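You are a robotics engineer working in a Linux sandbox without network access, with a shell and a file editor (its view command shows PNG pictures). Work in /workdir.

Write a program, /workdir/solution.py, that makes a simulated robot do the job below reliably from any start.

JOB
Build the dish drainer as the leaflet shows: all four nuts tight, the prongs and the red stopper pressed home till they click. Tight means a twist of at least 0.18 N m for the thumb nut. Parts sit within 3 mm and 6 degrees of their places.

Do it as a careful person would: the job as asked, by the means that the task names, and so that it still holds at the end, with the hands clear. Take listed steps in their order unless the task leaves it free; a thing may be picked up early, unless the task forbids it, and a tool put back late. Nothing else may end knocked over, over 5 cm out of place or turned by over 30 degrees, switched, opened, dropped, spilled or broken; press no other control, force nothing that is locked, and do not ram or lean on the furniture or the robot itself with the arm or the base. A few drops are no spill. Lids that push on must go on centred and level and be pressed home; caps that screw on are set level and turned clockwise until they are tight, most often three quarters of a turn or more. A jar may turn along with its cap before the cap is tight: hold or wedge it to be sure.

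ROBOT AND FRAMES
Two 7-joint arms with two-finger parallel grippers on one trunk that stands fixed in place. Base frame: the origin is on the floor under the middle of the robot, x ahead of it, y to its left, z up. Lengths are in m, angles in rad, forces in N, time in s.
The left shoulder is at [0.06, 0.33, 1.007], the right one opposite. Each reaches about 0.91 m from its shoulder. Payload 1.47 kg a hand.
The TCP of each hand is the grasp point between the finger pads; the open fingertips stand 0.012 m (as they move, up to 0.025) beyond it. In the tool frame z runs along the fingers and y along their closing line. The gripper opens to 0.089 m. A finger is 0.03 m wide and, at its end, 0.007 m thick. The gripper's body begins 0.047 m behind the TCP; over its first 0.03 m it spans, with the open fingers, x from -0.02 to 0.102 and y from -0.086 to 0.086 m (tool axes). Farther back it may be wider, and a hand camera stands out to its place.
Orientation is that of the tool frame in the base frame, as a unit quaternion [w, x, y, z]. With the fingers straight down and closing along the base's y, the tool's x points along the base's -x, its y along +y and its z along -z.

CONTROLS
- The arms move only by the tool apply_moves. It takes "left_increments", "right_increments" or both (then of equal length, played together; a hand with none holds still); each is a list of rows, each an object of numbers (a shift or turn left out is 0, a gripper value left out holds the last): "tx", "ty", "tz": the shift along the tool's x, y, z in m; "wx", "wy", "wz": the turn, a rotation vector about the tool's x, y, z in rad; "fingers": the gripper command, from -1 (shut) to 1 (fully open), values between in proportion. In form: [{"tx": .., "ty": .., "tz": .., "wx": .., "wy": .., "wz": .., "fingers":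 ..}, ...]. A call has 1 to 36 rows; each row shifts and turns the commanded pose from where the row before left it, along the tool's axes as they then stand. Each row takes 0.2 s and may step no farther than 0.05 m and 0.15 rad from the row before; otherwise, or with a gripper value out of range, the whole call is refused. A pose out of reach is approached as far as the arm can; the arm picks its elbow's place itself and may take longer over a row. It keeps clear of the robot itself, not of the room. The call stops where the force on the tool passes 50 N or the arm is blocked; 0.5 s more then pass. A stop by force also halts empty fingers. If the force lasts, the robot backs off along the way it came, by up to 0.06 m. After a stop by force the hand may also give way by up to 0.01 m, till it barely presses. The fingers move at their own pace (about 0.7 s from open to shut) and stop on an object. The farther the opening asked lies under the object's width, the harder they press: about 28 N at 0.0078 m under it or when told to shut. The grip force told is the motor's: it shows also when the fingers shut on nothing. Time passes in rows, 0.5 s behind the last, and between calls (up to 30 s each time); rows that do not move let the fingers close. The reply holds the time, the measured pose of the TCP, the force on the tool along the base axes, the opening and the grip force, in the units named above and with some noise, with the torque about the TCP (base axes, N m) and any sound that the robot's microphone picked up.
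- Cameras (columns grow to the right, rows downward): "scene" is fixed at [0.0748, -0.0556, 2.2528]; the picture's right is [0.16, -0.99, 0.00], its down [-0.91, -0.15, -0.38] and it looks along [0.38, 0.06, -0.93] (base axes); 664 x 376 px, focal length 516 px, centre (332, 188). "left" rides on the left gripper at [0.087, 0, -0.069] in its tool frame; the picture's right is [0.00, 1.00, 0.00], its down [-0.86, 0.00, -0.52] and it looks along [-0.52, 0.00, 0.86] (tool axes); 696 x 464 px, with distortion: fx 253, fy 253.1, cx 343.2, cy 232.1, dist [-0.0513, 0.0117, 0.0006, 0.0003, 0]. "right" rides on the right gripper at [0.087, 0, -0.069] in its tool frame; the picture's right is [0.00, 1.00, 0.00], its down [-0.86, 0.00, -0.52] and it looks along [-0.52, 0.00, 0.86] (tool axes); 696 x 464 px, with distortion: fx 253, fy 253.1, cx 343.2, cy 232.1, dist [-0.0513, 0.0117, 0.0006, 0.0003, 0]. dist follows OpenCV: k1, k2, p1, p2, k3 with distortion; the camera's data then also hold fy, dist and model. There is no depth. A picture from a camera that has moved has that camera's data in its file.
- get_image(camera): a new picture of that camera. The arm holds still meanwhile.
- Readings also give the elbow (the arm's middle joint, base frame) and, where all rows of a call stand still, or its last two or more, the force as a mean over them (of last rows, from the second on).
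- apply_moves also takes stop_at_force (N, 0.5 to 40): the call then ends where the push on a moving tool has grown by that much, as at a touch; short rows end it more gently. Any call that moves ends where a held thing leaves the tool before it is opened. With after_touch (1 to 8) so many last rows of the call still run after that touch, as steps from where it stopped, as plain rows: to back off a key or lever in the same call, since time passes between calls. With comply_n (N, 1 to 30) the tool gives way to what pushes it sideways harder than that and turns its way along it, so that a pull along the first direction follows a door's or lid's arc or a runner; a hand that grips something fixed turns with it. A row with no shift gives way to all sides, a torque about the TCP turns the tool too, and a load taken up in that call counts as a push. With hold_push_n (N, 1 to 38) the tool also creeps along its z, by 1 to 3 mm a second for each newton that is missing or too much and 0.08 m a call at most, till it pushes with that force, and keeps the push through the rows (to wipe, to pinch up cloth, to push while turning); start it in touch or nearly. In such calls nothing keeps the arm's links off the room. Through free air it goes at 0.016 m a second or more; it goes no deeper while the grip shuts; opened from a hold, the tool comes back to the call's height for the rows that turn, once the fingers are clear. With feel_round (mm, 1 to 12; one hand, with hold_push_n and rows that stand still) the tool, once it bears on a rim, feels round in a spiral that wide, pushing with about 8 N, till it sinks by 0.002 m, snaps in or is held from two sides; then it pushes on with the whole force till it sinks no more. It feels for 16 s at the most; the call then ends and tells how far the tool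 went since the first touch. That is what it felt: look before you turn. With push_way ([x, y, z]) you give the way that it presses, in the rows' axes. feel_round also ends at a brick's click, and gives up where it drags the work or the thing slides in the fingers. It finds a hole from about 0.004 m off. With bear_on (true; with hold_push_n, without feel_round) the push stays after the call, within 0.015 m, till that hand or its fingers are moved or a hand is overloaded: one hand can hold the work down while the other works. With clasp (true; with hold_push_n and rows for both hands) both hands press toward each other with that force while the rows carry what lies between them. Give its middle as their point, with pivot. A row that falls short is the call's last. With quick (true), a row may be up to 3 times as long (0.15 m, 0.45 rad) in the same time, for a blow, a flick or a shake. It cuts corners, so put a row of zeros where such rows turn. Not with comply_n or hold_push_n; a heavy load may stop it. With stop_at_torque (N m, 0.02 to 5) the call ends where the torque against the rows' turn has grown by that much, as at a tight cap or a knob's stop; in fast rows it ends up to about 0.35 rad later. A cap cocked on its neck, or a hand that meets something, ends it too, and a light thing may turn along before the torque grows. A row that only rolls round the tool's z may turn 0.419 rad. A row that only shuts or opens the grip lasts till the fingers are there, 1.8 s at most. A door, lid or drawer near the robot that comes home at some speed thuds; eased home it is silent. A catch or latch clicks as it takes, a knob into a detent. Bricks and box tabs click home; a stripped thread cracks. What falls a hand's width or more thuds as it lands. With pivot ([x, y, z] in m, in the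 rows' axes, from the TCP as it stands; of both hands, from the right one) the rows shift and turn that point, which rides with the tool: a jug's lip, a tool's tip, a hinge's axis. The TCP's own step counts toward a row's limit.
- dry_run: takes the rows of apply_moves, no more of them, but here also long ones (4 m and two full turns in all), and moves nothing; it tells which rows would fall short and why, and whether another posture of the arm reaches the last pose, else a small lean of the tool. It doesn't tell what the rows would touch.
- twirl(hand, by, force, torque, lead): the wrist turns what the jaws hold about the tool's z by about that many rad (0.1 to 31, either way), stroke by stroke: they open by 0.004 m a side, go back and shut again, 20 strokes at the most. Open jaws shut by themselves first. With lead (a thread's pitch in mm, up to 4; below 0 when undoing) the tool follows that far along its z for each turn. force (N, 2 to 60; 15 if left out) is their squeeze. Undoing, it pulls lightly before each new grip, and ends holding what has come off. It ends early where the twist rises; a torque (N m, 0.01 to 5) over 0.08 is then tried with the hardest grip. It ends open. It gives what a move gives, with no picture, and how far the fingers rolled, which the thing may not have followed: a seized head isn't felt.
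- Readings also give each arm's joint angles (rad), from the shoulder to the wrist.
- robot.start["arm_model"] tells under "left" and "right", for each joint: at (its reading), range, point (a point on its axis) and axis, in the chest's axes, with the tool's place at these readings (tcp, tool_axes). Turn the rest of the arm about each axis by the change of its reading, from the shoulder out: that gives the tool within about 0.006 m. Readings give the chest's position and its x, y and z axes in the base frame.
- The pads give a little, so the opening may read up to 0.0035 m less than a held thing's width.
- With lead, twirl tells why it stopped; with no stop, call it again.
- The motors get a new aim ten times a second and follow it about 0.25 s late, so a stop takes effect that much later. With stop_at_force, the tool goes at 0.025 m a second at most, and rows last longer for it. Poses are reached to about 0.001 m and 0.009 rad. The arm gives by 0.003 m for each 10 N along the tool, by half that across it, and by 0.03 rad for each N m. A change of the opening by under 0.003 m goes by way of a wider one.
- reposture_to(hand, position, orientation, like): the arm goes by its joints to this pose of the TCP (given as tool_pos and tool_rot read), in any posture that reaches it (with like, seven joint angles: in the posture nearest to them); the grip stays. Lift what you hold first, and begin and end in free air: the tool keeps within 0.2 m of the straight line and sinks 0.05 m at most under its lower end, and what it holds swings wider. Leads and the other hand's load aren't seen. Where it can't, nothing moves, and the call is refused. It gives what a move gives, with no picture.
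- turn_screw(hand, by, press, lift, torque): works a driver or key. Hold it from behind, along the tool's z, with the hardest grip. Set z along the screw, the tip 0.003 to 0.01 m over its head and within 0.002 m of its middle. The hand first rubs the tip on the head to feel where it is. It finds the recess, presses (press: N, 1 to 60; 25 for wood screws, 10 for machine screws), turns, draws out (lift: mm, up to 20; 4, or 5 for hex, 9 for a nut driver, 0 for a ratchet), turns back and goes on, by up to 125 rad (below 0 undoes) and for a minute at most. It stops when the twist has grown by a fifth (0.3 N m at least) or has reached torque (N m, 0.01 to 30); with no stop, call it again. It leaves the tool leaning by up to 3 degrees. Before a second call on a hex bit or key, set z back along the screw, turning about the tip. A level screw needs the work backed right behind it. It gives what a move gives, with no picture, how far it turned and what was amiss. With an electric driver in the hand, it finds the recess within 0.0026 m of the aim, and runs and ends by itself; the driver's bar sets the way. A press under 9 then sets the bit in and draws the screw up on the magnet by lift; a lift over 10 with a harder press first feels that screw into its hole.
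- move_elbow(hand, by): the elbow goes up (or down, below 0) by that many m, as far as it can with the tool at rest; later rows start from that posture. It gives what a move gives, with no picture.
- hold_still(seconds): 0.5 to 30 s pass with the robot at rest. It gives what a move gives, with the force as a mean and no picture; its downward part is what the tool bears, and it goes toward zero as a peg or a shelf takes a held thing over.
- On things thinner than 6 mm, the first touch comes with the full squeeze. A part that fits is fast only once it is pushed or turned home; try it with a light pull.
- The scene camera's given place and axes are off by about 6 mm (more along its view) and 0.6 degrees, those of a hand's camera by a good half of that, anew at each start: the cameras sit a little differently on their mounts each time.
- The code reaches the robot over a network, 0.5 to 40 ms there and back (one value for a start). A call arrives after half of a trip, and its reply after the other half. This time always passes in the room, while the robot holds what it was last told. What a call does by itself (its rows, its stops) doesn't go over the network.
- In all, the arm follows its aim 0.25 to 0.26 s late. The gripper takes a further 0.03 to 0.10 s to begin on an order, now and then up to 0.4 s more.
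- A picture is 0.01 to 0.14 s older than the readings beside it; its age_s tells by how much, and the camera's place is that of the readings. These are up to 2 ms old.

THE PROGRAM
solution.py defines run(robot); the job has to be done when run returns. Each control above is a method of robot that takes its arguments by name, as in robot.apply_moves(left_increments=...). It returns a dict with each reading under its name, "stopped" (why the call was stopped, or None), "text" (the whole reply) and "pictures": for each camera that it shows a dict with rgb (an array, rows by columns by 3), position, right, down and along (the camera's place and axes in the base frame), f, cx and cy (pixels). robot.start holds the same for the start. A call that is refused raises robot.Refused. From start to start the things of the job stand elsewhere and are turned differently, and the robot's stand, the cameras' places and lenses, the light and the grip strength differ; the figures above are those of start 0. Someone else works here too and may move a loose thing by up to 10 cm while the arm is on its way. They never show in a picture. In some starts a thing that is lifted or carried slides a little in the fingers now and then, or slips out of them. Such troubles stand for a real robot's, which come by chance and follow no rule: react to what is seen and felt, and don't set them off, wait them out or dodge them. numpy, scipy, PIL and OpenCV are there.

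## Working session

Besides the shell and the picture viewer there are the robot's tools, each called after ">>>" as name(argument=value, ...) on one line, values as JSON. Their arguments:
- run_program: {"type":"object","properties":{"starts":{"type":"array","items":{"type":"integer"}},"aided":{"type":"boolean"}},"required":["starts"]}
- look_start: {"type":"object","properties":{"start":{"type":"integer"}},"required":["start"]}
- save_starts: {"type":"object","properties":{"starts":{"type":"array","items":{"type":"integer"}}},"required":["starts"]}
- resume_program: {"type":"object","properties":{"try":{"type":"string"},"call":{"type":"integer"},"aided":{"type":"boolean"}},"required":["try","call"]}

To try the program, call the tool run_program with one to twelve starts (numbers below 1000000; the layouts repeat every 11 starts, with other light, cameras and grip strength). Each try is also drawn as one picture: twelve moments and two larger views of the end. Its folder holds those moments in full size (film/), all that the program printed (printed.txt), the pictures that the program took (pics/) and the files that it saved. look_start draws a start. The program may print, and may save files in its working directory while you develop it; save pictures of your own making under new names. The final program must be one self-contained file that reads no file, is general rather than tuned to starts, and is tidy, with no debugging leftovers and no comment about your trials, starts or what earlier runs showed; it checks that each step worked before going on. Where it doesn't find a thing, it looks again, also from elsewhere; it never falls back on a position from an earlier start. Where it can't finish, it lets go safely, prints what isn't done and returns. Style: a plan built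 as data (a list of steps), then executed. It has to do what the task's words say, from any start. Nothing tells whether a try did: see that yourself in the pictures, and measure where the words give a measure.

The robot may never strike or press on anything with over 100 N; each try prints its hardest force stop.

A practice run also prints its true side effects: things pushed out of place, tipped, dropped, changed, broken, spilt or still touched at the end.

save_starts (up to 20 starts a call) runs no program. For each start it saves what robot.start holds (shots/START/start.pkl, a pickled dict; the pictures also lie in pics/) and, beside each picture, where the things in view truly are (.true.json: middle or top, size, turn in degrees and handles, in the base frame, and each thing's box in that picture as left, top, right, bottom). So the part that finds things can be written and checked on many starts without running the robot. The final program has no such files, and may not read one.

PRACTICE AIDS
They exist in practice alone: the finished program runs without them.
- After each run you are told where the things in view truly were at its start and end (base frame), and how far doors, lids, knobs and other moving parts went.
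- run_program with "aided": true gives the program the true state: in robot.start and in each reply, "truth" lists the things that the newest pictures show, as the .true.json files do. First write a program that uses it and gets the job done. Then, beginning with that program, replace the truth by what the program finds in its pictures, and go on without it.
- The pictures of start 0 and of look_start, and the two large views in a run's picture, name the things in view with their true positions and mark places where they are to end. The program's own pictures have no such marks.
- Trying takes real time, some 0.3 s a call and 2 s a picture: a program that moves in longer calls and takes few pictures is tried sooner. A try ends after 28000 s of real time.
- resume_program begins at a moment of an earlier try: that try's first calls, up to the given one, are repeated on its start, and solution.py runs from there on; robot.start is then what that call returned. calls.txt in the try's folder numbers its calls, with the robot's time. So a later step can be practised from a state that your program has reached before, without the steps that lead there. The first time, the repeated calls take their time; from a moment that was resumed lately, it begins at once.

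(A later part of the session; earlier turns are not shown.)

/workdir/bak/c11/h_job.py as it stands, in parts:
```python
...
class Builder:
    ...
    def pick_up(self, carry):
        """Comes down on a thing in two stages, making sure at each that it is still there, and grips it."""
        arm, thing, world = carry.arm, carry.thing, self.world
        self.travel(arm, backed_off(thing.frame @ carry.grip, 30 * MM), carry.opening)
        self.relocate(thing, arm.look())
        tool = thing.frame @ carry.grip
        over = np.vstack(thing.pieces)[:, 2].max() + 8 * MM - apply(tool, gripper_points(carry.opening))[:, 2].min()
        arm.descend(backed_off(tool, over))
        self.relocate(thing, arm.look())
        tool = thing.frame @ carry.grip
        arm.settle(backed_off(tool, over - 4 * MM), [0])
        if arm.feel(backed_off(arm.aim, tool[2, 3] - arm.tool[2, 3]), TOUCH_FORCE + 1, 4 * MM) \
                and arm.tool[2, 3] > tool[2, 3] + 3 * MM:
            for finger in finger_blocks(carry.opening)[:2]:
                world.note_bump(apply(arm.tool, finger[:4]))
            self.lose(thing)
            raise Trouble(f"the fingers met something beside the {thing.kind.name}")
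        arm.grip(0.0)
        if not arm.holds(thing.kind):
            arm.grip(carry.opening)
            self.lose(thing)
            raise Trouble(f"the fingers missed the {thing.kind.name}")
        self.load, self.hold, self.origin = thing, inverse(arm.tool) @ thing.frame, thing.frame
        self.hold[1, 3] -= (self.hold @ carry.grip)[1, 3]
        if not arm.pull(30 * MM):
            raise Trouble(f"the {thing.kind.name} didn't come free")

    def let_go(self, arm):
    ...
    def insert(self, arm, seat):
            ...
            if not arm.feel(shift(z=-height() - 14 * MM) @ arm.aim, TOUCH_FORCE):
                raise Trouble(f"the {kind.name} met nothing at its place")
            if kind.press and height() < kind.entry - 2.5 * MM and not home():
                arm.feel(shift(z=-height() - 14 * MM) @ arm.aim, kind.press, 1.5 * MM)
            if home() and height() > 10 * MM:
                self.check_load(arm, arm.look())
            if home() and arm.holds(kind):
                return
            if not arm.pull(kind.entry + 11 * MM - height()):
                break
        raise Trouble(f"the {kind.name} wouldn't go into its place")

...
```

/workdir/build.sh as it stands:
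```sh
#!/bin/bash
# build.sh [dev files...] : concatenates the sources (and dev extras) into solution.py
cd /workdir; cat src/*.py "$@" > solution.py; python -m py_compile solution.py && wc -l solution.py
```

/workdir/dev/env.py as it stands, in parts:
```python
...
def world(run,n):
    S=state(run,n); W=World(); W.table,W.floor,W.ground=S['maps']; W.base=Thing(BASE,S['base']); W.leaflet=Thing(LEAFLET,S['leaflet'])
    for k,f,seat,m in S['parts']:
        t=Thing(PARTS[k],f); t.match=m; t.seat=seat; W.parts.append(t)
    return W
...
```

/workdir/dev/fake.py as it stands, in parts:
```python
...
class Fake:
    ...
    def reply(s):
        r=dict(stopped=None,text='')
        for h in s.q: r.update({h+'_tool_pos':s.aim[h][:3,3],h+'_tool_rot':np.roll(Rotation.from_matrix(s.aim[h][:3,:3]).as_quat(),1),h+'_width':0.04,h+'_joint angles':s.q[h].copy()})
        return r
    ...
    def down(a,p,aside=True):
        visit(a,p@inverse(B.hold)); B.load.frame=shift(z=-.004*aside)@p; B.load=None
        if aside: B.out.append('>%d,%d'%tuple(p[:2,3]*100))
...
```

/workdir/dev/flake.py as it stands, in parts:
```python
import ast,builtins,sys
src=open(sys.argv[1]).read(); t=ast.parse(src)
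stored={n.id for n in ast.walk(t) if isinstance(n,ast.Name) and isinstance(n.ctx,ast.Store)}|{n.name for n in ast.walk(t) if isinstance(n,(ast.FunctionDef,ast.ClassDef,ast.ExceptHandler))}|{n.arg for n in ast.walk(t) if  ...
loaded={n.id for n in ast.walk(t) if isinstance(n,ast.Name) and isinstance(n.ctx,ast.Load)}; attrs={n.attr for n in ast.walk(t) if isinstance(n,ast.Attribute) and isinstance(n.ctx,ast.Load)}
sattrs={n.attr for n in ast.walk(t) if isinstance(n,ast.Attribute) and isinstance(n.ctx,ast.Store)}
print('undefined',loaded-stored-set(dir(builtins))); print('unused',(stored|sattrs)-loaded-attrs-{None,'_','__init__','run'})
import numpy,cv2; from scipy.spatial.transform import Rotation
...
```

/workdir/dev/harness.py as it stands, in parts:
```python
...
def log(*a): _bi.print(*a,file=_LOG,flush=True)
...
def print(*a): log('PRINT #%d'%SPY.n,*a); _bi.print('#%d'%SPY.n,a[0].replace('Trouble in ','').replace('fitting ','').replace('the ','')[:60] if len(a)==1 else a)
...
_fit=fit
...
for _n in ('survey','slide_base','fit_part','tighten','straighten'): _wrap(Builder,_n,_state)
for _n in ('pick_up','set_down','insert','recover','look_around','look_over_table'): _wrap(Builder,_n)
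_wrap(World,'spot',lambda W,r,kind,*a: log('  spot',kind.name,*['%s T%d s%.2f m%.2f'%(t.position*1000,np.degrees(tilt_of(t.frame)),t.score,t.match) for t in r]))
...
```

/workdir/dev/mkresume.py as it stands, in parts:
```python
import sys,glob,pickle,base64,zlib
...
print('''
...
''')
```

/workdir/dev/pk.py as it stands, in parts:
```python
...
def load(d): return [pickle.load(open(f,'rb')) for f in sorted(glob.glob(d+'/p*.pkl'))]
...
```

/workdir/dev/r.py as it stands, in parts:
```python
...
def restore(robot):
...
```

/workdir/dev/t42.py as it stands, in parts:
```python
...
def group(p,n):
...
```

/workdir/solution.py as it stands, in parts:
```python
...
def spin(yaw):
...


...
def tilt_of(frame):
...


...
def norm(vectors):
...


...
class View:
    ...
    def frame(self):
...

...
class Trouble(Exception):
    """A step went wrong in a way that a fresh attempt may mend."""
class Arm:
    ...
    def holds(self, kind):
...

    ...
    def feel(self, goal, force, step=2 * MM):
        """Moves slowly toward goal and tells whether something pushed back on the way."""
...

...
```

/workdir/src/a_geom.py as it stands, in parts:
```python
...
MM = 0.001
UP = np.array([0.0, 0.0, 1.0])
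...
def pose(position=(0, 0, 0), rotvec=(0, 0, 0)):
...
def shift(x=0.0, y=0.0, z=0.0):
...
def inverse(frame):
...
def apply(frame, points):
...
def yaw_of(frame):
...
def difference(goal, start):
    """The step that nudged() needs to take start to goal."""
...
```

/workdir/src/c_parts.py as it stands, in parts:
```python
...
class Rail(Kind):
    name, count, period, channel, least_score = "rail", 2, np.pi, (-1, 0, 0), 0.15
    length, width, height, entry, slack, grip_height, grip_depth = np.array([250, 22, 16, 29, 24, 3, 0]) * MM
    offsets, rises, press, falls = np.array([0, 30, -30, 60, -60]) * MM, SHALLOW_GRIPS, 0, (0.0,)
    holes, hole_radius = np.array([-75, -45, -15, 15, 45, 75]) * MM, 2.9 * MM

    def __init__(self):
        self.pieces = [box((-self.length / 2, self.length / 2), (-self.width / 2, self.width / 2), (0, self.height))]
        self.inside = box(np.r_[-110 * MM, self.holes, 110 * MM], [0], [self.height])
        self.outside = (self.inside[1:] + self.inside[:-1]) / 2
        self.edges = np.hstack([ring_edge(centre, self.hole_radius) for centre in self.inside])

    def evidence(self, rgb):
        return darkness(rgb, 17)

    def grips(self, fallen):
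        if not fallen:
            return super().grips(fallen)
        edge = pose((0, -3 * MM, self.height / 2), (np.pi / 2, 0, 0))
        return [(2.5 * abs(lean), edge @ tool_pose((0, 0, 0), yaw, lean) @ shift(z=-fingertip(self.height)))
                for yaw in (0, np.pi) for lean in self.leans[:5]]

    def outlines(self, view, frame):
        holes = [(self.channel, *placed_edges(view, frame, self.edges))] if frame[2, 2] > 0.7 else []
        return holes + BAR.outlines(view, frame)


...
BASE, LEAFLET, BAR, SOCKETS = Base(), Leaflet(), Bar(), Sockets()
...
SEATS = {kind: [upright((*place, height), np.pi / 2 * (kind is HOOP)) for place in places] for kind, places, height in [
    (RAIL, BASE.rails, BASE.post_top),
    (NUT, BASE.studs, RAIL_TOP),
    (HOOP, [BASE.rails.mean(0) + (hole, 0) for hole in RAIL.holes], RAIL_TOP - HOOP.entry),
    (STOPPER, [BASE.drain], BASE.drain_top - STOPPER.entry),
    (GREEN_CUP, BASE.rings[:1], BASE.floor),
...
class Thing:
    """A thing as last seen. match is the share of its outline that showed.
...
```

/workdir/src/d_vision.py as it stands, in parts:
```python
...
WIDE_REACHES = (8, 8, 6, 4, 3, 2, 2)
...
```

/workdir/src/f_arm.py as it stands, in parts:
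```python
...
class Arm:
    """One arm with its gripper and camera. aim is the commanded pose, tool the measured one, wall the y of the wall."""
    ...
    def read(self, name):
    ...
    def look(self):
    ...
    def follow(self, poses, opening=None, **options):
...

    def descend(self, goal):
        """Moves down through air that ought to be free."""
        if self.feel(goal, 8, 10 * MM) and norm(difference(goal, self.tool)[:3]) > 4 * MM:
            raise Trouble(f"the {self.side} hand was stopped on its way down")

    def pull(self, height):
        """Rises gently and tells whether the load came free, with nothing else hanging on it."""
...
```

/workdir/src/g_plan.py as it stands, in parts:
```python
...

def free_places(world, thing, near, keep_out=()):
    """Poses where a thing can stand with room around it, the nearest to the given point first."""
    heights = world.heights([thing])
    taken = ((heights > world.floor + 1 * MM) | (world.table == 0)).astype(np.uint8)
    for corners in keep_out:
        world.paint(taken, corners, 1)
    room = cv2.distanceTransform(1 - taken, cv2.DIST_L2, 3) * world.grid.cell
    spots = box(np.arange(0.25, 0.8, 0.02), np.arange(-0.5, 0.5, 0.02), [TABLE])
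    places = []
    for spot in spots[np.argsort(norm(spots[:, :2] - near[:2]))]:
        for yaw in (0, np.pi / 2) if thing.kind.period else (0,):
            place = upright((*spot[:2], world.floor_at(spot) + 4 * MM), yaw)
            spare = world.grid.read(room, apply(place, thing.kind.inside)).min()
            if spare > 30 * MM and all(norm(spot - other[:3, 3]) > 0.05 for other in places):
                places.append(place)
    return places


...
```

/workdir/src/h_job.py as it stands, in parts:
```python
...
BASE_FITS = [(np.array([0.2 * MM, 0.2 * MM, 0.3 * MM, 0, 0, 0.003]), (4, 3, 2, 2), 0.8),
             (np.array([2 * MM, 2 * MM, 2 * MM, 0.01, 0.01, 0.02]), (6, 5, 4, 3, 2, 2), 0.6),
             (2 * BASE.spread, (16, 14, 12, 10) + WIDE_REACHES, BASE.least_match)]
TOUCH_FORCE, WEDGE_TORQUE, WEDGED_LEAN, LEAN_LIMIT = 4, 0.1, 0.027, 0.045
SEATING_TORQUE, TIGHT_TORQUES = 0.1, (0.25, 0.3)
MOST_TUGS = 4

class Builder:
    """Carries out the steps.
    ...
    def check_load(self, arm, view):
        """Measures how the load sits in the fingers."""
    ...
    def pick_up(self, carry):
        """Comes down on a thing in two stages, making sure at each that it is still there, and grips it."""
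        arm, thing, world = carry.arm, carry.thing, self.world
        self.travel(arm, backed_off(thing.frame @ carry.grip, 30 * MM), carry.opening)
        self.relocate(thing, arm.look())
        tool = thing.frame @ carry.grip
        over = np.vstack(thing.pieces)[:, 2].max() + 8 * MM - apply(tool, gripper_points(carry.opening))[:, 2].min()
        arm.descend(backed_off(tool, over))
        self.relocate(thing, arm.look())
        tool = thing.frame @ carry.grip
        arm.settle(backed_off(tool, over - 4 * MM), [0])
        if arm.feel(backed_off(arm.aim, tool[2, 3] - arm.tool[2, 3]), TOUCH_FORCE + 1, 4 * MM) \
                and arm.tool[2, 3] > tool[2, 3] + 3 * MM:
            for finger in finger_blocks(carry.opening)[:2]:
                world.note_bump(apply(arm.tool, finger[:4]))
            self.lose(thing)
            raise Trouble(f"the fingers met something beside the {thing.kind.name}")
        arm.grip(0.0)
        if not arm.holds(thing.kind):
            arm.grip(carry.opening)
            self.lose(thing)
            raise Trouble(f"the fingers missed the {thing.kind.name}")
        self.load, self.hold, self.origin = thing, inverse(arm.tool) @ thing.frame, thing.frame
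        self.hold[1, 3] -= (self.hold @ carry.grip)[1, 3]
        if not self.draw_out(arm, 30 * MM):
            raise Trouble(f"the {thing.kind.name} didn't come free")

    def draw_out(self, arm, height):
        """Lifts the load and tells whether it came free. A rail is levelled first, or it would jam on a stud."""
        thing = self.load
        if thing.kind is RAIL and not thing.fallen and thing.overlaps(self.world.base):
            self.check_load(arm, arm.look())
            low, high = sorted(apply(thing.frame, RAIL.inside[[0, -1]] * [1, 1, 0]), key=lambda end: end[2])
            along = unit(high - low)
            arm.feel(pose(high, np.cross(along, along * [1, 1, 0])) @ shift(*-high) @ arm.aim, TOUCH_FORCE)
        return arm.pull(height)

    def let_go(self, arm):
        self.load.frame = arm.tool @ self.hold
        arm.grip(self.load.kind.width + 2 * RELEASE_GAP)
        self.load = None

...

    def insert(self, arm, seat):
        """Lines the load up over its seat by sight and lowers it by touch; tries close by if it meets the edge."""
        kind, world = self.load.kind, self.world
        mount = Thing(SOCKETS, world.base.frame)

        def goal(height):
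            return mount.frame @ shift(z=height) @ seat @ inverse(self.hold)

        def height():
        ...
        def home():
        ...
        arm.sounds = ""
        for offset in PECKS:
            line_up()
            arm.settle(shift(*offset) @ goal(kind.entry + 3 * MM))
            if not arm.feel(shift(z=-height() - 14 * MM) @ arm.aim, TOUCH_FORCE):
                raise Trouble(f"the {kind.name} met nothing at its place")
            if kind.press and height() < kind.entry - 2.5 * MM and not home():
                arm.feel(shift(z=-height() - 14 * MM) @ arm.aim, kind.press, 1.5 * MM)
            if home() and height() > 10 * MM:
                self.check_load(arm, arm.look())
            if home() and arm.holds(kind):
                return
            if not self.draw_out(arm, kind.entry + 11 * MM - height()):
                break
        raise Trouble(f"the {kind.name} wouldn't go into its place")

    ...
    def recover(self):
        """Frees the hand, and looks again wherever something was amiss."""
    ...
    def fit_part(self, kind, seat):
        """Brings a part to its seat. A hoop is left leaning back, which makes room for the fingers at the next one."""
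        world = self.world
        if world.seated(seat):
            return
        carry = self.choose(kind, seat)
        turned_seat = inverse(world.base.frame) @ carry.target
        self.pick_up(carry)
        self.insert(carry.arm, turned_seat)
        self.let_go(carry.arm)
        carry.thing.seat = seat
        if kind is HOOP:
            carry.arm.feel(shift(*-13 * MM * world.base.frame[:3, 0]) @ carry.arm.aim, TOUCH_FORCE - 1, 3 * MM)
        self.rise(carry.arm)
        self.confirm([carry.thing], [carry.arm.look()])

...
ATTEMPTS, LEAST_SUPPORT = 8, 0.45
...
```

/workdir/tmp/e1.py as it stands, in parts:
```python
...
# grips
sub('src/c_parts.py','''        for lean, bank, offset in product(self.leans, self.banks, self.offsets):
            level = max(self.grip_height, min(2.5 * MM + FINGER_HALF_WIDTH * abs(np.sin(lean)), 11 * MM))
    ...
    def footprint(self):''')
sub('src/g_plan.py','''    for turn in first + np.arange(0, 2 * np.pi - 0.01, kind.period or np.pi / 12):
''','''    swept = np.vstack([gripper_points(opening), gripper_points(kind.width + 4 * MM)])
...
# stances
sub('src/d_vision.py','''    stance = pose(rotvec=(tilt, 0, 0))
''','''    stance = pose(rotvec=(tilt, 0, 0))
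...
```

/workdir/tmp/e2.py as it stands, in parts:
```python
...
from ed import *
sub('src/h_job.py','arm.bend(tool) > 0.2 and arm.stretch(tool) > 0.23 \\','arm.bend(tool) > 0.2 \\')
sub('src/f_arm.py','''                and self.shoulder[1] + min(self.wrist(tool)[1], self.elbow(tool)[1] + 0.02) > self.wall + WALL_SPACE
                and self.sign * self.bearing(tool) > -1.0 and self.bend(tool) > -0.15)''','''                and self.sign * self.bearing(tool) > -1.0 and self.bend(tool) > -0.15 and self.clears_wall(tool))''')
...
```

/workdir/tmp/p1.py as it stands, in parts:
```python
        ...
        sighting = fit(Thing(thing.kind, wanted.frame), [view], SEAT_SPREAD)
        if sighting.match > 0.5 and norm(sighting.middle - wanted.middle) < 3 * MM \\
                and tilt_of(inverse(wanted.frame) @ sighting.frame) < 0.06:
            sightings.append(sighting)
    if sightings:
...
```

```bash
cd /workdir; ./build.sh; for r in runs/031_*; do echo $r; grep "MISS\|DRAW\|PRINT\|pick_up\|truth\|^real" $r/log.txt | cut -c1-140; done
```

```text
1948 solution.py
runs/031_start223
  truth []
> pick_up ('rail', 'left', array([495. , 255.3, 744. ]), 'cost 1.1 lean 0.00')
DRAW False True [-71.8 266.    4.  146.9 242.5   4. ] grip 27.8
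MISS -1 -0.016
DRAW True True [-146.    81.7   48.    74.    78.8   48.8] grip 28.1
MISS 1 -0.016
DRAW True True [-146.    85.6   49.4   73.2   82.    32. ] grip 27.5
MISS -1 0.016
DRAW True True [-144.6   81.7   49.5   75.4   84.7   49.1] grip 28.2
MISS 1 0.016
DRAW True True [-146.7   79.8   49.5   73.2   82.6   47.6] grip 27.9
DRAW True True [-146.    83.7   49.4   73.3   82.1   32.1] grip 28.5
  truth [(' rail', [-37, 82, 28], 0, 0)]
> pick_up ('rail', 'left', array([495.2, 200.5, 744. ]), 'cost 1.1 lean 0.00')
DRAW False True [-77.8 211.2   4.  141.  187.9   4. ] grip 28.0
MISS -1 -0.016
DRAW True True [-146.8  -28.    47.3   73.2  -31.4   48.9] grip 27.7
MISS 1 -0.016
DRAW True True [-146.7  -25.2   49.3   73.2  -29.1   47.9] grip 27.4
MISS -1 0.016
DRAW True True [-144.2  -27.4   49.3   75.7  -24.3   49.3] grip 28.4
DRAW True True [-145.6  -27.6   49.1   74.4  -26.    49. ] grip 28.0
DRAW True True [-146.2  -26.2   49.3   73.8  -27.    49.1] grip 28.2
  truth [(' rail', [-37, -28, 28], 0, 0)]
real 532.0504047870636
runs/031_start228
  truth []
> pick_up ('rail', 'left', array([545., 355., 744.]), 'cost 1.1 lean 0.00')
PRINT #115 the rail isn't where it was
  truth []
> pick_up ('rail', 'left', array([565.4, 377.2, 744. ]), 'cost 0.1 lean 0.00')
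DRAW False True [-326.4 -132.5    4.  -326.2   87.5    4. ] grip 28.3
MISS -1 -0.016
DRAW True True [-145.6   83.1   48.8   74.3   78.7   49. ] grip 27.9
MISS 1 -0.016
DRAW True True [-146.4   86.2   48.9   73.5   81.5   43.7] grip 28.4
MISS -1 0.016
DRAW True True [-146.2   82.7   48.1   73.7   87.1   48.9] grip 28.4
MISS 1 0.016
DRAW True True [-146.1   80.5   48.7   73.8   82.7   47.2] grip 27.8
DRAW True True [-148.5   82.3   48.9   71.5   81.2   48.9] grip 27.2
  truth [(' rail', [-36, 81, 28], 0, 0)]
> pick_up ('rail', 'left', array([545. , 299.7, 744. ]), 'cost 1.1 lean 0.00')
DRAW False True [-251.  -153.9    4.  -247.4   66.1    4. ] grip 28.0
MISS -1 -0.016
DRAW True True [-145.4  -26.3   48.7   74.5  -30.8   48.8] grip 28.0
MISS 1 -0.016
DRAW True True [-145.9  -23.2   48.9   73.8  -28.    40.4] grip 28.0
MISS -1 0.016
DRAW True True [-146.5  -26.2   48.8   73.4  -22.6   48.9] grip 28.2
DRAW True True [-146.8  -25.2   49.1   73.2  -25.3   49.1] grip 27.8
  truth [(' rail', [-36, -28, 28], 0, 0)]
real 582.7224907875061
runs/031_start229
  truth []
> pick_up ('green cup', 'right', array([490.5,  -3.7, 740. ]), 'cost 0.0 lean 0.00')
DRAW False True [  45.7 -300.1    0.    48.8  -80.2    0. ] grip 28.2
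> pick_up ('nut', 'left', array([501.5, 215.4, 740. ]), 'cost 0.3 lean 0.00')
DRAW False True [-175.1 -276.8    0.  -164.7  -57.1    0. ] grip 28.1
> pick_up ('nut', 'left', array([497.5, 114.1, 740. ]), 'cost 0.0 lean 0.00')
DRAW False True [ -75.8 -287.1    0.   -63.1  -67.5    0. ] grip 27.9
  truth []
> pick_up ('rail', 'left', array([645.2, 355.9, 744. ]), 'cost 1.1 lean 0.00')
DRAW False True [-301.5  -44.5    4.  -287.7  175.     4. ] grip 28.5
MISS -1 -0.016
DRAW True True [-145.3   82.7   31.7   73.9   79.    49.3] grip 28.4
MISS 1 -0.016
DRAW True True [-145.7   85.7   49.4   73.6   82.5   32.1] grip 27.9
MISS -1 0.016
DRAW True True [-145.4   84.3   49.1   74.6   87.2   49.2] grip 28.3
MISS 1 0.016
DRAW True True [-146.2   79.8   49.1   73.7   82.9   48.5] grip 28.4
DRAW True True [-146.6   81.7   48.7   73.4   81.5   48.9] grip 27.8
DRAW True True [-146.4   80.2   49.    73.6   81.8   47.4] grip 27.8
DRAW True True [-145.3   80.1   50.6   74.2   81.6   35.4] grip 28.7
DRAW True True [-143.4   83.5   49.1   76.6   84.3   49.2] grip 27.9
DRAW True True [-146.1   85.2   49.3   73.9   84.2   49.3] grip 27.9
DRAW True True [-146.9   85.1   49.2   73.1   86.    49.2] grip 28.0
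DRAW True True [-148.2   84.2   49.4   71.8   83.2   49.5] grip 27.9
DRAW True True [-148.1   83.    49.1   71.9   81.7   49.1] grip 28.1
DRAW True True [-147.6   80.1   49.1   72.4   80.7   49.1] grip 27.6
DRAW True True [-145.7   79.6   49.1   74.3   78.5   49.2] grip 27.6
DRAW True True [-143.5   79.4   49.1   76.5   80.    49.3] grip 28.1
DRAW True True [-143.2   81.6   49.2   76.8   81.    49.2] grip 28.1
DRAW True True [-142.5   83.6   49.1   77.5   83.2   49.2] grip 27.6
DRAW True True [-143.9   84.4   49.2   76.1   83.8   49.1] grip 28.0
PRINT #349 the rail wouldn't go into its place
  truth []
> pick_up ('rail', 'left', array([645.8, 354.6, 744. ]), 'cost 1.1 lean 0.00')
DRAW False True [-299.3  -42.1    4.  -285.3  177.4    4. ] grip 28.2
  truth [(' rail', [-36, 82, 28], 0, 0)]
> pick_up ('rail', 'left', array([645.2, 300.9, 744. ]), 'cost 1.1 lean 0.00')
DRAW False True [-245.6  -47.2    4.  -231.6  172.4    4. ] grip 28.3
MISS -1 -0.016
DRAW True True [-144.8  -27.8   31.6   74.5  -31.9   49.2] grip 28.3
MISS 1 -0.016
DRAW True True [-146.2  -23.    49.1   73.7  -27.1   48.7] grip 27.8
MISS -1 0.016
DRAW True True [-146.1  -27.4   48.7   73.9  -24.1   49. ] grip 27.9
DRAW True True [-147.   -26.    49.1   73.   -26.9   49.1] grip 27.9
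DRAW True True [-146.8  -28.2   48.9   73.2  -29.4   48.9] grip 27.7
DRAW True True [-145.8  -30.9   50.8   74.2  -29.    47.1] grip 27.2
DRAW True True [-143.2  -27.7   49.3   76.8  -27.7   49.2] grip 28.3
DRAW True True [-144.8  -27.4   48.    75.2  -27.5   48. ] grip 28.1
DRAW True True [-145.1  -24.1   49.    74.9  -24.2   49. ] grip 28.3
DRAW True True [-147.1  -26.1   49.1   72.9  -24.6   49.2] grip 27.7
DRAW True True [-148.8  -26.2   49.1   71.2  -26.2   49.2] grip 28.1
DRAW True True [-149.2  -28.1   49.    70.8  -28.    49.1] grip 27.5
DRAW True True [-147.9  -30.    49.    72.1  -29.9   49.1] grip 27.6
DRAW True True [-145.7  -30.9   49.2   74.3  -30.8   49.3] grip 28.5
DRAW True True [-144.8  -29.5   48.5   75.2  -31.4   48.9] grip 28.1
DRAW True True [-143.2  -28.9   49.4   76.8  -28.6   49.3] grip 27.3
DRAW True True [-143.3  -26.3   49.2   76.7  -25.9   49.2] grip 27.7
DRAW True True [-144.8  -25.7   49.1   75.2  -25.3   49. ] grip 28.1
PRINT #541 the rail wouldn't go into its place
  truth []
> pick_up ('rail', 'left', array([644.1, 299.9, 744. ]), 'cost 1.1 lean 0.00')
DRAW False True [-245.7  -48.4    4.  -231.3  171.1    4. ] grip 27.8
  truth [(' rail', [-35, -29, 28], 0, 0)]
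real 1129.461135149002
runs/031_start231
  truth []
  truth []
> pick_up ('rail', 'left', array([594.6, 305.9, 744. ]), 'cost 1.4 lean 0.15')
DRAW False True [  21.7 -339.7    3.8 -197.7 -324.3    3.6] grip 21.1
MISS -1 -0.016
DRAW True True [  73.    82.3   32.4 -146.4   84.2   48.4] grip 21.2
MISS 1 -0.016
DRAW True True [  74.2   79.    50.  -145.7   81.6   45.8] grip 20.1
MISS -1 0.016
DRAW True True [  72.9   82.2   32.1 -146.5   78.4   48.6] grip 20.8
MISS 1 0.016
DRAW True False [  73.6   83.4   48.5 -145.7   81.6   31.2] grip 21.3
PRINT #182 the rail wouldn't go into its place
  truth []
> pick_up ('rail', 'right', array([ 572.2, -112.3,  780.3]), 'cost 0.0 lean 0.00')
DRAW False False [  73.7   83.1   49.2 -145.5   81.1   31. ] grip 21.0
PRINT #237 the rail didn't come free
  truth []
> pick_up ('rail', 'left', array([594.7, 251. , 744. ]), 'cost 1.0 lean 0.00')
DRAW False True [  26.4 -284.8    3.3 -193.1 -269.7    3.1] grip 20.8
MISS -1 -0.016
DRAW True True [  73.2  -28.3   48.9 -146.8  -23.7   48.2] grip 20.6
MISS 1 -0.016
DRAW True True [  73.   -31.7   49.  -147.   -27.2   48.2] grip 21.0
MISS -1 0.016
DRAW True True [  72.1  -28.5   49.  -147.9  -31.    48.5] grip 20.8
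DRAW True True [  74.3  -28.5   48.5 -145.7  -29.4   48.4] grip 20.4
DRAW True False [  75.2  -29.9   48.7 -144.1  -28.3   31. ] grip 20.5
PRINT #332 the rail wouldn't go into its place
  truth []
> pick_up ('rail', 'right', array([562.2,   1.5, 779.3]), 'cost 0.1 lean 0.00')
DRAW False False [-143.6  -28.5   29.3   75.5  -30.2   49.1] grip 21.1
PRINT #386 the rail didn't come free
  truth []
> pick_up ('rail', 'right', array([561.8,   1.2, 780.1]), 'cost 0.1 lean 0.00')
DRAW False False [  75.6  -31.5   49.1 -143.6  -29.2   30.5] grip 21.1
PRINT #438 the rail didn't come free
  truth []
> pick_up ('rail', 'right', array([562.1,   2.1, 779.9]), 'cost 0.1 lean 0.00')
DRAW False False [-143.6  -29.8   30.2   75.6  -33.1   49. ] grip 20.9
PRINT #489 the rail didn't come free
  truth []
> pick_up ('rail', 'right', array([561.6,   2.9, 779.9]), 'cost 0.1 lean 0.00')
DRAW False False [-143.5  -30.    31.    75.7  -32.3   49.4] grip 20.8
PRINT #540 the rail didn't come free
PRINT #541 CRASH oal) + [goal], opening)
real 1080.4902873039246
```

```bash
cd /workdir; f=runs/031_start231/log.txt; awk '/#(17[2-9]|18[0-9]|23[0-9]|24[0-2]|32[4-9]|33[0-6]|38[0-9]) /{p=1;print;next} /^   #/{p=0} p' $f | grep -v "inhand\|check_base" | sed -e 's/ j \[[^]]*\]//' -e 's/(.* hand): the force.*//' | cut -c1-170
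```

```text
   #172 pic left
  fit check_load rail m0.98 [ 0.1 -0.2  0.2  0.1 39.1 -1.1] [ 573.1 -108.4  795. ]
MISS 1 0.016
   #173 l apply 1 t 250.6 [ 574.  -111.7  830.5] F [-0.2, -1.0, -0.3] Tz 0.02 w 22.0 21.3   
   #174 l apply 1 t 251.3 [ 573.9 -112.3  826.7] F [0.1, -0.5, -0.2] Tz 0.0 w 22.0 20.6   
   #175 l apply 1 t 252.0 [ 573.9 -112.2  823.3] F [-0.3, 0.4, -1.4] Tz 0.01 w 22.0 21.0   
   #176 l apply 23 t 254.2 [ 574.5 -112.   811.7] F [-0.6, -0.4, 0.9] Tz -0.02 w 22.0 20.8 {'stop_at_force': 4} STOP stopped in row 8 
   #177 pic left
  fit check_load rail m0.84 [ -0.5  -0.   -0.3  -0.4 -61.3   3.3] [ 573.  -111.3  780.2]
  SLIDE rail [ -0.5  -0.   -0.3  -0.4 -61.3   3.2]
   #178 pic left
  fit check_load rail m0.95 [ -0.4  -0.   -0.   -0.  -13.5   0.3] [ 572.7 -111.4  780.2]
   #179 l apply 5 t 255.9 [ 573.2 -112.3  815. ] F [0.9, -0.4, -1.8] Tz -0.14 w 22.0 21.1 {'stop_at_force': 4} STOP stopped in row 5 
   #180 l apply 5 t 257.2 [ 572.7 -111.3  818.1] F [-0.1, 0.6, -1.9] Tz -0.01 w 22.0 20.6 {'stop_at_force': 3.5} STOP stopped in row 4 
   #181 l apply 4 t 258.5 [ 573.3 -112.8  821.3] F [-0.4, -0.8, -1.4] Tz 0.0 w 22.0 20.9 {'stop_at_force': 3.5} STOP stopped in row 4 
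   #182 l apply 3 t 259.8 [ 572.4 -112.   822.4] F [-3.5, 0.1, -2.7] Tz 0.01 w 22.0 21.3 {'stop_at_force': 3.5} STOP stopped in row 3 
DRAW True False [  73.6   83.4   48.5 -145.7   81.6   31.2] grip 21.3
PRINT #182 the rail wouldn't go into its place
> recover
   #183 l apply 7 t 261.0 [ 573.9 -111.6  824.3] F [-0.6, -0.6, -1.7] Tz 0.06 w 22.0 20.8 {'stop_at_force': 3.5} STOP stopped in row 3 
   #184 l apply 7 t 262.2 [ 572.7 -112.1  825.7] F [-1.3, -0.4, -2.9] Tz -0.03 w 22.0 20.8 {'stop_at_force': 3.5} STOP stopped in row 4 
   #185 l apply 6 t 263.4 [ 573.4 -110.9  827. ] F [0.3, 0.8, -2.7] Tz 0.04 w 22.0 20.4 {'stop_at_force': 3.5} STOP stopped in row 3 
   #186 l apply 12 t 265.0 [ 572.7 -112.7  813. ] F [0.2, -0.4, 0.4] Tz -0.02 w 22.0 21.4 {'stop_at_force': 4} STOP stopped in row 5 
   #187 l apply 1 t 265.9 [ 572.7 -112.3  812.9] F [0.5, -0.4, -0.2] Tz -0.01 w 31.4 0.0   
   #188 l apply 3 t 267.0 [ 574.2 -112.   892.1] F [-0.1, -0.2, -0.3] Tz 0.01 w 31.4 0.1   
> look_around
   #189 l apply 2 t 268.7 [564.  -72.9 903.9] F [0.2, -0.1, -0.4] Tz 0.0 w 31.4 0.1   
   #230 r apply 1 t 334.4 [ 574.8 -111.1  835.9] F [0.4, 0.9, -0.3] Tz 0.03 w 41.8 0.1   
   #231 r apply 7 t 336.3 [ 576.  -110.9  807.6] F [0.2, 0.8, 0.5] Tz 0.03 w 41.8 0.1 {'stop_at_force': 5}  
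   #232 r apply 1 t 337.4 [ 575.8 -110.9  807.4] F [-0.3, 0.4, -0.5] Tz -0.05 w 22.0 20.7   
   #233 pic right
  fit check_load rail m0.99 [ 0.2 -0.3 -0.2  0.1  1.3  7.9] [ 572.5 -111.   780.5]
   #234 r apply 5 t 339.1 [ 574.  -111.8  812.3] F [0.3, -0.7, -1.4] Tz -0.04 w 22.0 20.9 {'stop_at_force': 4} STOP stopped in row 5 
   #235 r apply 11 t 340.1 [ 573.9 -111.3  814.8] F [-2.3, -0.4, -2.0] Tz -0.07 w 22.0 21.3 {'stop_at_force': 3.5} STOP stopped in row 3 
   #236 r apply 10 t 341.2 [ 573.8 -111.4  815.2] F [-1.9, -1.0, -2.3] Tz -0.09 w 22.0 21.2 {'stop_at_force': 3.5} STOP stopped in row 3 
   #237 r apply 10 t 342.3 [ 573.2 -109.9  816.2] F [-1.1, -0.9, -1.6] Tz -0.02 w 22.0 21.0 {'stop_at_force': 3.5} STOP stopped in row 3 
DRAW False False [  73.7   83.1   49.2 -145.5   81.1   31. ] grip 21.0
PRINT #237 the rail didn't come free
> recover
   #238 r apply 7 t 343.4 [ 573.4 -111.2  817.4] F [-0.6, -0.8, -2.3] Tz -0.07 w 22.0 21.0 {'stop_at_force': 3.5} STOP stopped in row 3 
   #239 r apply 7 t 344.5 [ 573.8 -110.1  819.4] F [-0.4, 1.0, -2.1] Tz 0.0 w 22.0 20.8 {'stop_at_force': 3.5} STOP stopped in row 3 
   #240 r apply 6 t 345.7 [ 573.3 -110.8  820.3] F [-1.5, -1.0, -0.8] Tz -0.07 w 22.0 20.9 {'stop_at_force': 3.5} STOP stopped in row 3 
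   #241 r apply 11 t 346.8 [ 573.5 -110.1  815. ] F [-2.3, 0.5, -1.4] Tz 0.06 w 22.0 21.1 {'stop_at_force': 4} STOP stopped in row 3 
   #242 r apply 1 t 347.7 [ 574.4 -110.9  815.5] F [0.7, 0.0, -0.1] Tz 0.0 w 31.6 0.1   
   #324 l apply 1 t 436.1 [562.9   0.1 826.4] F [-0.9, -0.3, -0.7] Tz -0.01 w 21.9 20.9   
   #325 l apply 1 t 436.9 [562.8  -0.1 823.9] F [0.1, 0.6, -0.9] Tz 0.01 w 21.9 20.9   
   #326 l apply 24 t 439.2 [563.2   0.5 811. ] F [0.4, -1.2, 1.5] Tz -0.04 w 21.9 20.5 {'stop_at_force': 4} STOP stopped in row 9 
   #327 pic left
  fit check_load rail m0.78 [ -0.4   0.1  -0.1  -0.5 -55.4   1.9] [563.2   1.  780.2]
  SLIDE rail [ -0.4   0.1  -0.1  -0.5 -55.4   1.7]
   #328 pic left
  fit check_load rail m0.95 [ -0.4  -0.   -0.3  -0.1 -19.2   0.4] [562.8   1.  780.5]
   #329 l apply 5 t 441.0 [561.    1.5 814.6] F [-1.1, -0.2, -2.7] Tz -0.03 w 21.9 20.9 {'stop_at_force': 4} STOP stopped in row 5 
   #330 l apply 5 t 442.1 [561.1   1.1 817. ] F [-2.1, -0.1, -2.4] Tz 0.07 w 21.9 21.3 {'stop_at_force': 3.5} STOP stopped in row 3 
   #331 l apply 4 t 443.3 [561.4   0.9 818.5] F [-1.3, 0.8, -2.5] Tz 0.07 w 21.9 20.9 {'stop_at_force': 3.5} STOP stopped in row 3 
   #332 l apply 4 t 444.5 [561.4   1.8 819.6] F [-2.4, 0.6, -3.0] Tz 0.08 w 21.9 20.5 {'stop_at_force': 3.5} STOP stopped in row 3 
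DRAW True False [  75.2  -29.9   48.7 -144.1  -28.3   31. ] grip 20.5
PRINT #332 the rail wouldn't go into its place
> recover
   #333 l apply 7 t 445.7 [562.2   1.2 821. ] F [1.4, -1.0, -3.1] Tz -0.08 w 21.9 21.1 {'stop_at_force': 3.5} STOP stopped in row 3 
   #334 l apply 7 t 446.9 [561.7   1.7 822.6] F [0.9, -0.3, -3.8] Tz 0.07 w 21.9 20.8 {'stop_at_force': 3.5} STOP stopped in row 3 
   #335 l apply 6 t 448.1 [562.3   1.5 824.5] F [2.2, -0.5, -4.0] Tz -0.07 w 21.9 20.7 {'stop_at_force': 3.5} STOP stopped in row 3 
   #336 l apply 11 t 449.5 [561.3   0.4 811.9] F [-1.1, 0.9, -2.9] Tz -0.02 w 21.9 20.8 {'stop_at_force': 4} STOP stopped in row 5 
   #380 r apply 8 t 514.5 [564.2   0.8 806.2] F [1.3, -0.3, -0.2] Tz 0.01 w 42.4 0.0 {'stop_at_force': 5}  
   #381 r apply 1 t 515.6 [563.9   1.  806.8] F [-1.6, -1.9, 1.0] Tz -0.06 w 22.0 21.0   
   #382 pic right
  fit check_load rail m0.99 [ 0.2 -0.2 -0.6 -0.  -0.6  2.7] [562.4   1.2 779.8]
   #383 r apply 6 t 516.8 [563.5   0.7 807. ] F [-0.2, -0.9, 0.5] Tz -0.02 w 22.0 20.7 {'stop_at_force': 4} STOP stopped in row 3 
   #384 r apply 11 t 517.8 [563.2   1.4 807.1] F [-2.6, 0.4, -0.3] Tz -0.04 w 22.0 20.9 {'stop_at_force': 3.5} STOP stopped in row 3 
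   #385 r apply 10 t 519.0 [563.4   1.1 808.9] F [-1.9, 0.2, 0.1] Tz -0.05 w 22.0 21.1 {'stop_at_force': 3.5} STOP stopped in row 3 
   #386 r apply 10 t 520.1 [563.7   1.1 809.9] F [-0.9, -0.1, -0.6] Tz 0.0 w 22.0 21.1 {'stop_at_force': 3.5} STOP stopped in row 3 
DRAW False False [-143.6  -28.5   29.3   75.5  -30.2   49.1] grip 21.1
PRINT #386 the rail didn't come free
> recover
   #387 r apply 7 t 521.2 [563.8   1.1 810.4] F [-0.5, -0.1, -1.4] Tz -0.01 w 22.0 20.6 {'stop_at_force': 3.5} STOP stopped in row 3 
   #388 r apply 7 t 522.4 [563.9   1.1 810.7] F [-0.7, 0.1, -3.3] Tz 0.03 w 22.0 20.7 {'stop_at_force': 3.5} STOP stopped in row 3 
   #389 r apply 7 t 523.5 [563.7   0.9 812.3] F [-0.2, 0.3, -3.5] Tz 0.0 w 22.0 21.1 {'stop_at_force': 3.5} STOP stopped in row 3 
```

```bash
cd /workdir; python - <<'E'
p='src/h_job.py'; s=open(p).read()
def sub(a,b):
    global s
    assert s.count(a)==1,a
    s=s.replace(a,b)
i=s.index('\n    def draw_out'); j=s.index('\n    def let_go')
s=s[:i]+s[j:]
sub('self.draw_out(arm, 30 * MM)','arm.pull(30 * MM)')
sub('self.draw_out(arm, kind.entry','arm.pull(kind.entry')
sub('''    def insert(self, arm, seat):''','''    def rock(self, arm, target):
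        """Swings a rail about its lower end under a light push until both of its ends have found their studs."""
        for count in range(6):
            self.check_load(arm, arm.look())
            ends = apply(inverse(target) @ self.load.frame, RAIL.inside[[0, -1]] * [1, 1, 0])
            if ends[:, 2].max() < RAIL.slack or count > 1 and ends[:, 2].min() > RAIL.entry - 2 * MM:
                return
            low = np.argmin(ends[:, 2] + (0, (-1) ** count * MM))
            pivot, error = apply(target, ends[low]), yaw_of(inverse(target) @ self.load.frame)
            angles = np.interp(range(36), (-1, 8, 26, 35), (0, ROCKING - error, -ROCKING - error, -error))
            arm.rub([pose(pivot, angle * UP) @ shift(*-pivot) @ arm.aim for angle in angles], TOUCH_FORCE - 1)

    def insert(self, arm, seat):''')
sub('''            if home() and height() > 10 * MM:
                self.check_load(arm, arm.look())
''','''            if kind is RAIL and height() > 10 * MM:
                self.rock(arm, mount.frame @ seat)
''')
sub('''MOST_TUGS = 4''','''MOST_TUGS, ROCKING = 4, 0.022''')
open(p,'w').write(s)
p='src/f_arm.py'; s=open(p).read()
sub('''    def descend(self, goal):''','''    def rub(self, poses, force):
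        """Follows the poses sideways while it presses down."""
        self.follow(poses, hold_push_n=force, push_way=(-self.aim[2, :3]).tolist())
        self.aim = self.tool

    def descend(self, goal):''')
open(p,'w').write(s)
E
cat > dev/x7.py <<'E'

# ---- experiment: rails only, with deliberate misses
_settle=Arm.settle; MISS=[]
def settle(self,goal,heights=(5*MM,2.5*MM,0.0)):
    if _sys._getframe(1).f_code.co_name=='insert' and MISS:
        end,ang=MISS.pop(); p=apply(goal@BB.hold,(end*.11,0,0)); goal=pose(p,(0,0,ang))@shift(*-p)@goal; log('MISS',end,ang)
    return _settle(self,goal,heights)
Arm.settle=settle
_cl2=Builder.check_load
def _g2(B,arm,v):
    _cl2(B,arm,v)
    if _sys._getframe(1).f_code.co_name=='rock':
        b=_fit(Thing(BASE,B.world.base.frame),[v],BASE_FITS[1][0]*[1,1,.2,.1,.1,1],None,WIDE_REACHES,[B.load])
        log('ROCK',apply(inverse(B.world.base.frame)@B.load.frame,[(-.11,0,0),(.11,0,0)]).ravel()*1000,'grip',arm.read('finger_force'),'base',difference(b.frame,B.world.base.frame)[[0,1,5]]*1000)
Builder.check_load=_g2
_rub=Arm.rub
def rub(s,*a): _rub(s,*a); log('TEXT',s.reply['text'][:300].replace('\n','|'))
Arm.rub=rub
def _run(robot):
    global BB
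    BB=B=restore(robot)[0] if '_STATE' in globals() else Builder(robot)
    def do(f,*a):
        for _ in range(3):
            try: B.recover(); return f(*a)
            except Trouble as t: print(str(t))
    do(B.survey); do(B.slide_base,SEATS[RAIL]+SEATS[NUT],LEAST_SUPPORT)
    R=np.random.default_rng()
    for n,s in enumerate(SEATS[RAIL]):
        MISS[:]=[(R.choice([1,-1]),.014*R.choice([1,-1])) if R.random()<.75 else (10,.002*R.choice([1,-1]))]
        do(B.fit_part,RAIL,s)
    do(B.withdraw)
E
ls runs/031_start231/s*.pkl | head -3; n=$(ls runs/031_start231/s0*.pkl | sed -n 2p | sed 's/.*s0*\([0-9]*\).pkl/\1/'); echo $n; (cd dev; python mkresume.py 031_start231 $n > r.py); ./build.sh dev/harness.py dev/r.py dev/x7.py
```

```text
runs/031_start231/s0105.pkl
runs/031_start231/s0128.pkl
runs/031_start231/s0222.pkl
128
2094 solution.py
```

>>> resume_program(try="031_start231", call=128)

```text
start 231: the program ran to its end; ended at 367 s after 116 calls; force stops 0; side effects: none; picture: runs/032_start231/film.png
truly, at the start (base frame, m): drainer base middle [0.584, -0.036, 0.764], turned -177.0 degrees; beech rail middle [0.595, 0.25, 0.752], turned 0.0 degrees; beech rail middle [0.595, 0.305, 0.752], turned 0.0 degrees; plate hoop middle [0.67, -0.217, 0.791], turned -90.0 degrees; plate hoop middle [0.67, -0.254, 0.791], turned -90.0 degrees; plate hoop middle [0.67, -0.292, 0.791], turned -90.0 degrees; plate hoop middle [0.67, -0.33, 0.791], turned -90.0 degrees; plate hoop middle [0.67, -0.368, 0.791], turned -90.0 degrees; plate hoop middle [0.67, -0.406, 0.791], turned -90.0 degrees; cutlery cup middle [0.538, -0.287, 0.788], turned -19.0 degrees; cutlery cup middle [0.69, -0.469, 0.784], turned 4.0 degrees; thumb nut middle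 [0.575, 0.15, 0.748], turned -174.0 degrees; thumb nut middle [0.884, 0.334, 0.748], turned 58.0 degrees; thumb nut middle [0.513, 0.131, 0.748], turned -117.0 degrees; thumb nut middle [0.453, 0.158, 0.748], turned 57.0 degrees; glass prong middle [0.507, 0.532, 0.783], turned 154.0 degrees
truly, at the end (base frame, m): drainer base middle [0.531, -0.033, 0.764], turned -176.0 degrees; beech rail middle [0.565, -0.002, 0.776], turned 4.0 degrees; beech rail middle [0.573, -0.112, 0.776], turned 4.0 degrees; plate hoop middle [0.67, -0.217, 0.791], turned -90.0 degrees; plate hoop middle [0.67, -0.254, 0.791], turned -90.0 degrees; plate hoop middle [0.67, -0.292, 0.791], turned -90.0 degrees; plate hoop middle [0.67, -0.33, 0.791], turned -90.0 degrees; plate hoop middle [0.67, -0.368, 0.791], turned -90.0 degrees; plate hoop middle [0.67, -0.406, 0.791], turned -90.0 degrees; cutlery cup middle [0.538, -0.287, 0.788], turned -19.0 degrees; cutlery cup middle [0.69, -0.469, 0.784], turned 4.0 degrees; thumb nut middle [0.575, 0.15, 0.748], turned -174.0 degrees; thumb nut middle [0.884, 0.334, 0.748], turned 58.0 degrees; thumb nut middle [0.513, 0.131, 0.748], turned -117.0 degrees; thumb nut middle [0.453, 0.158, 0.748], turned 57.0 degrees; glass prong middle [0.507, 0.532, 0.783], turned 154.0 degrees
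```

```bash
cd /workdir; for r in runs/032_*; do echo $r; grep "MISS\|ROCK\|TEXT\|hold_push\|PRINT\|pick_up\|seated\|^real\|REFU" $r/log.txt | sed -e 's/ j \[[^]]*\]//' | cut -c1-250; done
```

```text
runs/032_start231
> pick_up ('rail', 'left', array([594.6, 305.9, 744. ]), 'cost 1.4 lean 0.15')
MISS -1 -0.014
ROCK [  73.1   82.4   33.  -146.4   84.5   46.8] grip 20.4 base [ 0.  -0.1  0.6]
   #181 l apply 36 t 281.9 [ 570.2 -112.7  801.7] F [0.6, 1.1, 2.5] Tz 0.0 w 22.0 21.2 {'hold_push_n': 3, 'push_way': [-0.15762024338419942, -0.0007566348166105786, 0.987499512090644]}  
TEXT time: 281.9|left_tool_pos: [0.5702, -0.1127, 0.8017]|left_tool_rot: [-0.003, 0.996, 0.033, 0.077]|left_force: [0.6, 1.1, 2.5]|left_wrist_torque: [0.01, 0.02, 0.0]|left_width: 0.022|left_finger_force: 21.2|left_joint angles: [0.775, 0.81, -0.042,
ROCK [  73.    82.7   20.6 -146.5   83.    35.5] grip 21.2 base [ 0.  -0.1  0. ]
  seated rail False m0.31 [0. 0. 0. 0. 0. 0.]
  seated rail True m0.68 [ -0.4   1.7   1.5 -15.4  22.5  -7.2]
> pick_up ('rail', 'left', array([594.7, 251. , 744. ]), 'cost 1.0 lean 0.00')
MISS 1 0.014
ROCK [  73.7  -24.8   46.4 -145.9  -28.5   32.8] grip 21.3 base [-0.  -0.  -0.4]
   #223 l apply 36 t 341.9 [565.2  -1.7 795.4] F [-0.3, -0.5, 2.9] Tz 0.0 w 22.1 20.5 {'hold_push_n': 3, 'push_way': [0.0021741260993137597, -0.003908226677147272, 0.9999899994199664]}  
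TEXT time: 341.9|left_tool_pos: [0.5652, -0.0017, 0.7954]|left_tool_rot: [0.0, 0.999, 0.034, 0.002]|left_force: [-0.3, -0.5, 2.9]|left_wrist_torque: [0.01, -0.16, 0.0]|left_width: 0.0221|left_finger_force: 20.5|left_joint angles: [0.44, 0.656, 0.173,
ROCK [  73.9  -28.6   35.6 -145.6  -28.5   21.1] grip 20.5 base [ 0.  0. -0.]
  seated rail False m0.31 [0. 0. 0. 0. 0. 0.]
  seated rail True m0.76 [ -0.5  -0.6   1.2  35.6 -34.2  -1.3]
real 438.8792197704315
```

```bash
cd /workdir; python - <<'E'
import glob,re,numpy as np,collections
D=collections.defaultdict(list)
for f in glob.glob('runs/0[12][0-9]_*/log.txt')+glob.glob('runs/031_*/log.txt'):
    if int(f[5:8])<17: continue
    for l in open(f):
        m=re.match(r'  seated (.*) True m([\d.]+) \[(.*)\]',l)
        if m: D[m.group(1)].append([float(x) for x in m.group(3).split()])
for k,v in D.items():
    v=np.array(v); r={'rail':110,'hoop':55,'green cup':16,'pink cup':16}.get(k,8)
    e=abs(v[:,2])+abs(v[:,4])*r/1000
    print(k,len(v),np.percentile(e,[50,90,95,99,100]).round(1))
E
grep -n "pick_up" src/*.py
```

```text
rail 155 [0.6 1.3 1.5 2.1 2.6]
nut 405 [2.7 6.3 6.4 6.6 6.7]
hoop 983 [0.4 0.9 1.  1.1 1.6]
stopper 45 [0.1 0.2 0.3 0.3 0.3]
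green cup 45 [0.5 0.9 1.  1.1 1.1]
pink cup 45 [0.4 0.8 0.9 1.  1. ]
prong 135 [0.1 0.3 0.3 0.6 1. ]
src/h_job.py:171:    def pick_up(self, carry):
src/h_job.py:226:            self.pick_up(carry)
src/h_job.py:433:        self.pick_up(carry)
```

```bash
cd /workdir; python - <<'E'
def sub(a,b):
    global s
    assert s.count(a)==1,a
    s=s.replace(a,b)
p='src/h_job.py'; s=open(p).read()
i=s.index('    def rock('); j=s.index('    def insert(')
s=s[:i]+'''    def rock(self, arm, target):
        """Works a rail that rests on its studs down them, and tells whether it went home.

        It is swung about its lower end till the other end finds its stud too. Pulled up, a cocked rail would jam."""
        target = target @ spin(np.pi * (target[:3, 0] @ self.load.frame[:3, 0] < 0))
        for count in range(8):
            view = arm.look()
            for _ in range(2):
                self.check_load(arm, view)
            lie = inverse(target) @ self.load.frame
            low, high = sorted(apply(lie, RAIL.ends) + np.outer(((-1) ** count, 0), MM * UP), key=lambda end: end[2])
            if high[2] < RAIL.slack or count > 1 and low[2] > RAIL.entry - 4 * MM:
                return high[2] < RAIL.slack
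            if high[2] < RAIL.entry - 5 * MM:
                arm.feel(shift(z=-8 * MM) @ target @ inverse(self.hold), 10)
            else:
                angles = np.interp(range(36), (-1, 8, 26, 35), (yaw_of(lie), SWING, -SWING, 0)) - yaw_of(lie)
                pivot = shift(*apply(target, low))
                arm.rub([pivot @ spin(angle) @ inverse(pivot) @ arm.aim for angle in angles], TOUCH_FORCE - 1)
        return False

'''+s[j:]
sub('''            if kind is RAIL and height() > 10 * MM:
                self.rock(arm, mount.frame @ seat)
            if home() and arm.holds(kind):
''','''            if home() and arm.holds(kind) or kind is RAIL and self.rock(arm, mount.frame @ seat):
''')
sub('MOST_TUGS, ROCKING = 4, 0.022','MOST_TUGS, SWING = 4, 0.022')
sub('''    def pick_up(self, carry):''','''    def take(self, carry):''')
sub('''        if not arm.pull(30 * MM):
            raise Trouble(f"the {thing.kind.name} didn't come free")
''','''
    def lift(self, arm):
        if not arm.pull(30 * MM):
            raise Trouble(f"the {self.load.kind.name} didn't come free")
''')
sub('''            self.pick_up(carry)
''','''            self.take(carry)
            self.lift(carry.arm)
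''')
sub('''        turned_seat = inverse(world.base.frame) @ carry.target
        self.pick_up(carry)
        self.insert(carry.arm, turned_seat)
''','''        turned_seat = inverse(world.base.frame) @ carry.target
        self.take(carry)
        if not (kind is RAIL and lies_over(carry.thing, carry.target) and self.rock(carry.arm, carry.target)):
            self.lift(carry.arm)
            self.insert(carry.arm, turned_seat)
''')
open(p,'w').write(s)
p='src/c_parts.py'; s=open(p).read()
sub('np.array([250, 22, 16, 29, 24, 3, 0])','np.array([250, 22, 16, 29, 5, 3, 0])')
sub('''        self.outside = (self.inside[1:] + self.inside[:-1]) / 2
''','''        self.outside, self.ends = (self.inside[1:] + self.inside[:-1]) / 2, self.inside[[0, -1]] * [1, 1, 0]
''')
open(p,'w').write(s)
p='src/d_vision.py'; s=open(p).read()
sub('''        if sighting.match > 0.5 and norm(sighting.middle - wanted.middle) < 3 * MM \\
                and tilt_of(inverse(wanted.frame) @ sighting.frame) < 0.06:
''','''        error = inverse(wanted.frame) @ sighting.frame
        gaps = apply(error, thing.kind.inside) - thing.kind.inside
        if sighting.match > 0.5 and max(norm(gaps.mean(0)), gaps[:, 2].max()) < 3 * MM and tilt_of(error) < 0.06:
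''')
open(p,'w').write(s)
p='src/g_plan.py'; s=open(p).read()
sub('''def free_places(''','''def lies_over(rail, target):
    """Whether a loose rail has both of its ends over the studs of the seat at target."""
    return np.all(norm((np.abs(apply(inverse(target) @ rail.frame, RAIL.ends)) - RAIL.ends[1])[:, :2]) < 12 * MM)


def free_places(''')
open(p,'w').write(s)
p='dev/harness.py'; s=open(p).read()
sub("'pick_up'","'take'")
open(p,'w').write(s)
p='dev/x7.py'; s=open(p).read()
sub("def rub(s,*a): _rub(s,*a); log('TEXT',s.reply['text'][:300].replace('\\n','|'))","""DROP=[]
def rub(s,*a):
    if DROP: DROP.pop(); BB.origin=None; raise Trouble('TEST let go')
    _rub(s,*a)""")
sub("        do(B.fit_part,RAIL,s)","        DROP[:]=[1]*(R.random()<.25); do(B.fit_part,RAIL,s)")
sub("=='rock':","=='rock' and _sys._getframe(1).f_locals['_']:")
open(p,'w').write(s)
E
./build.sh; python dev/flake.py solution.py; awk 'length>120' solution.py; ./build.sh dev/harness.py dev/x7.py
```

```text
1973 solution.py
undefined set()
unused set()
attrs? {'label', 'reposture_to', 'apply_moves', 'Refused', 'arguments', 'get_image'}
long lines []
2098 solution.py
```

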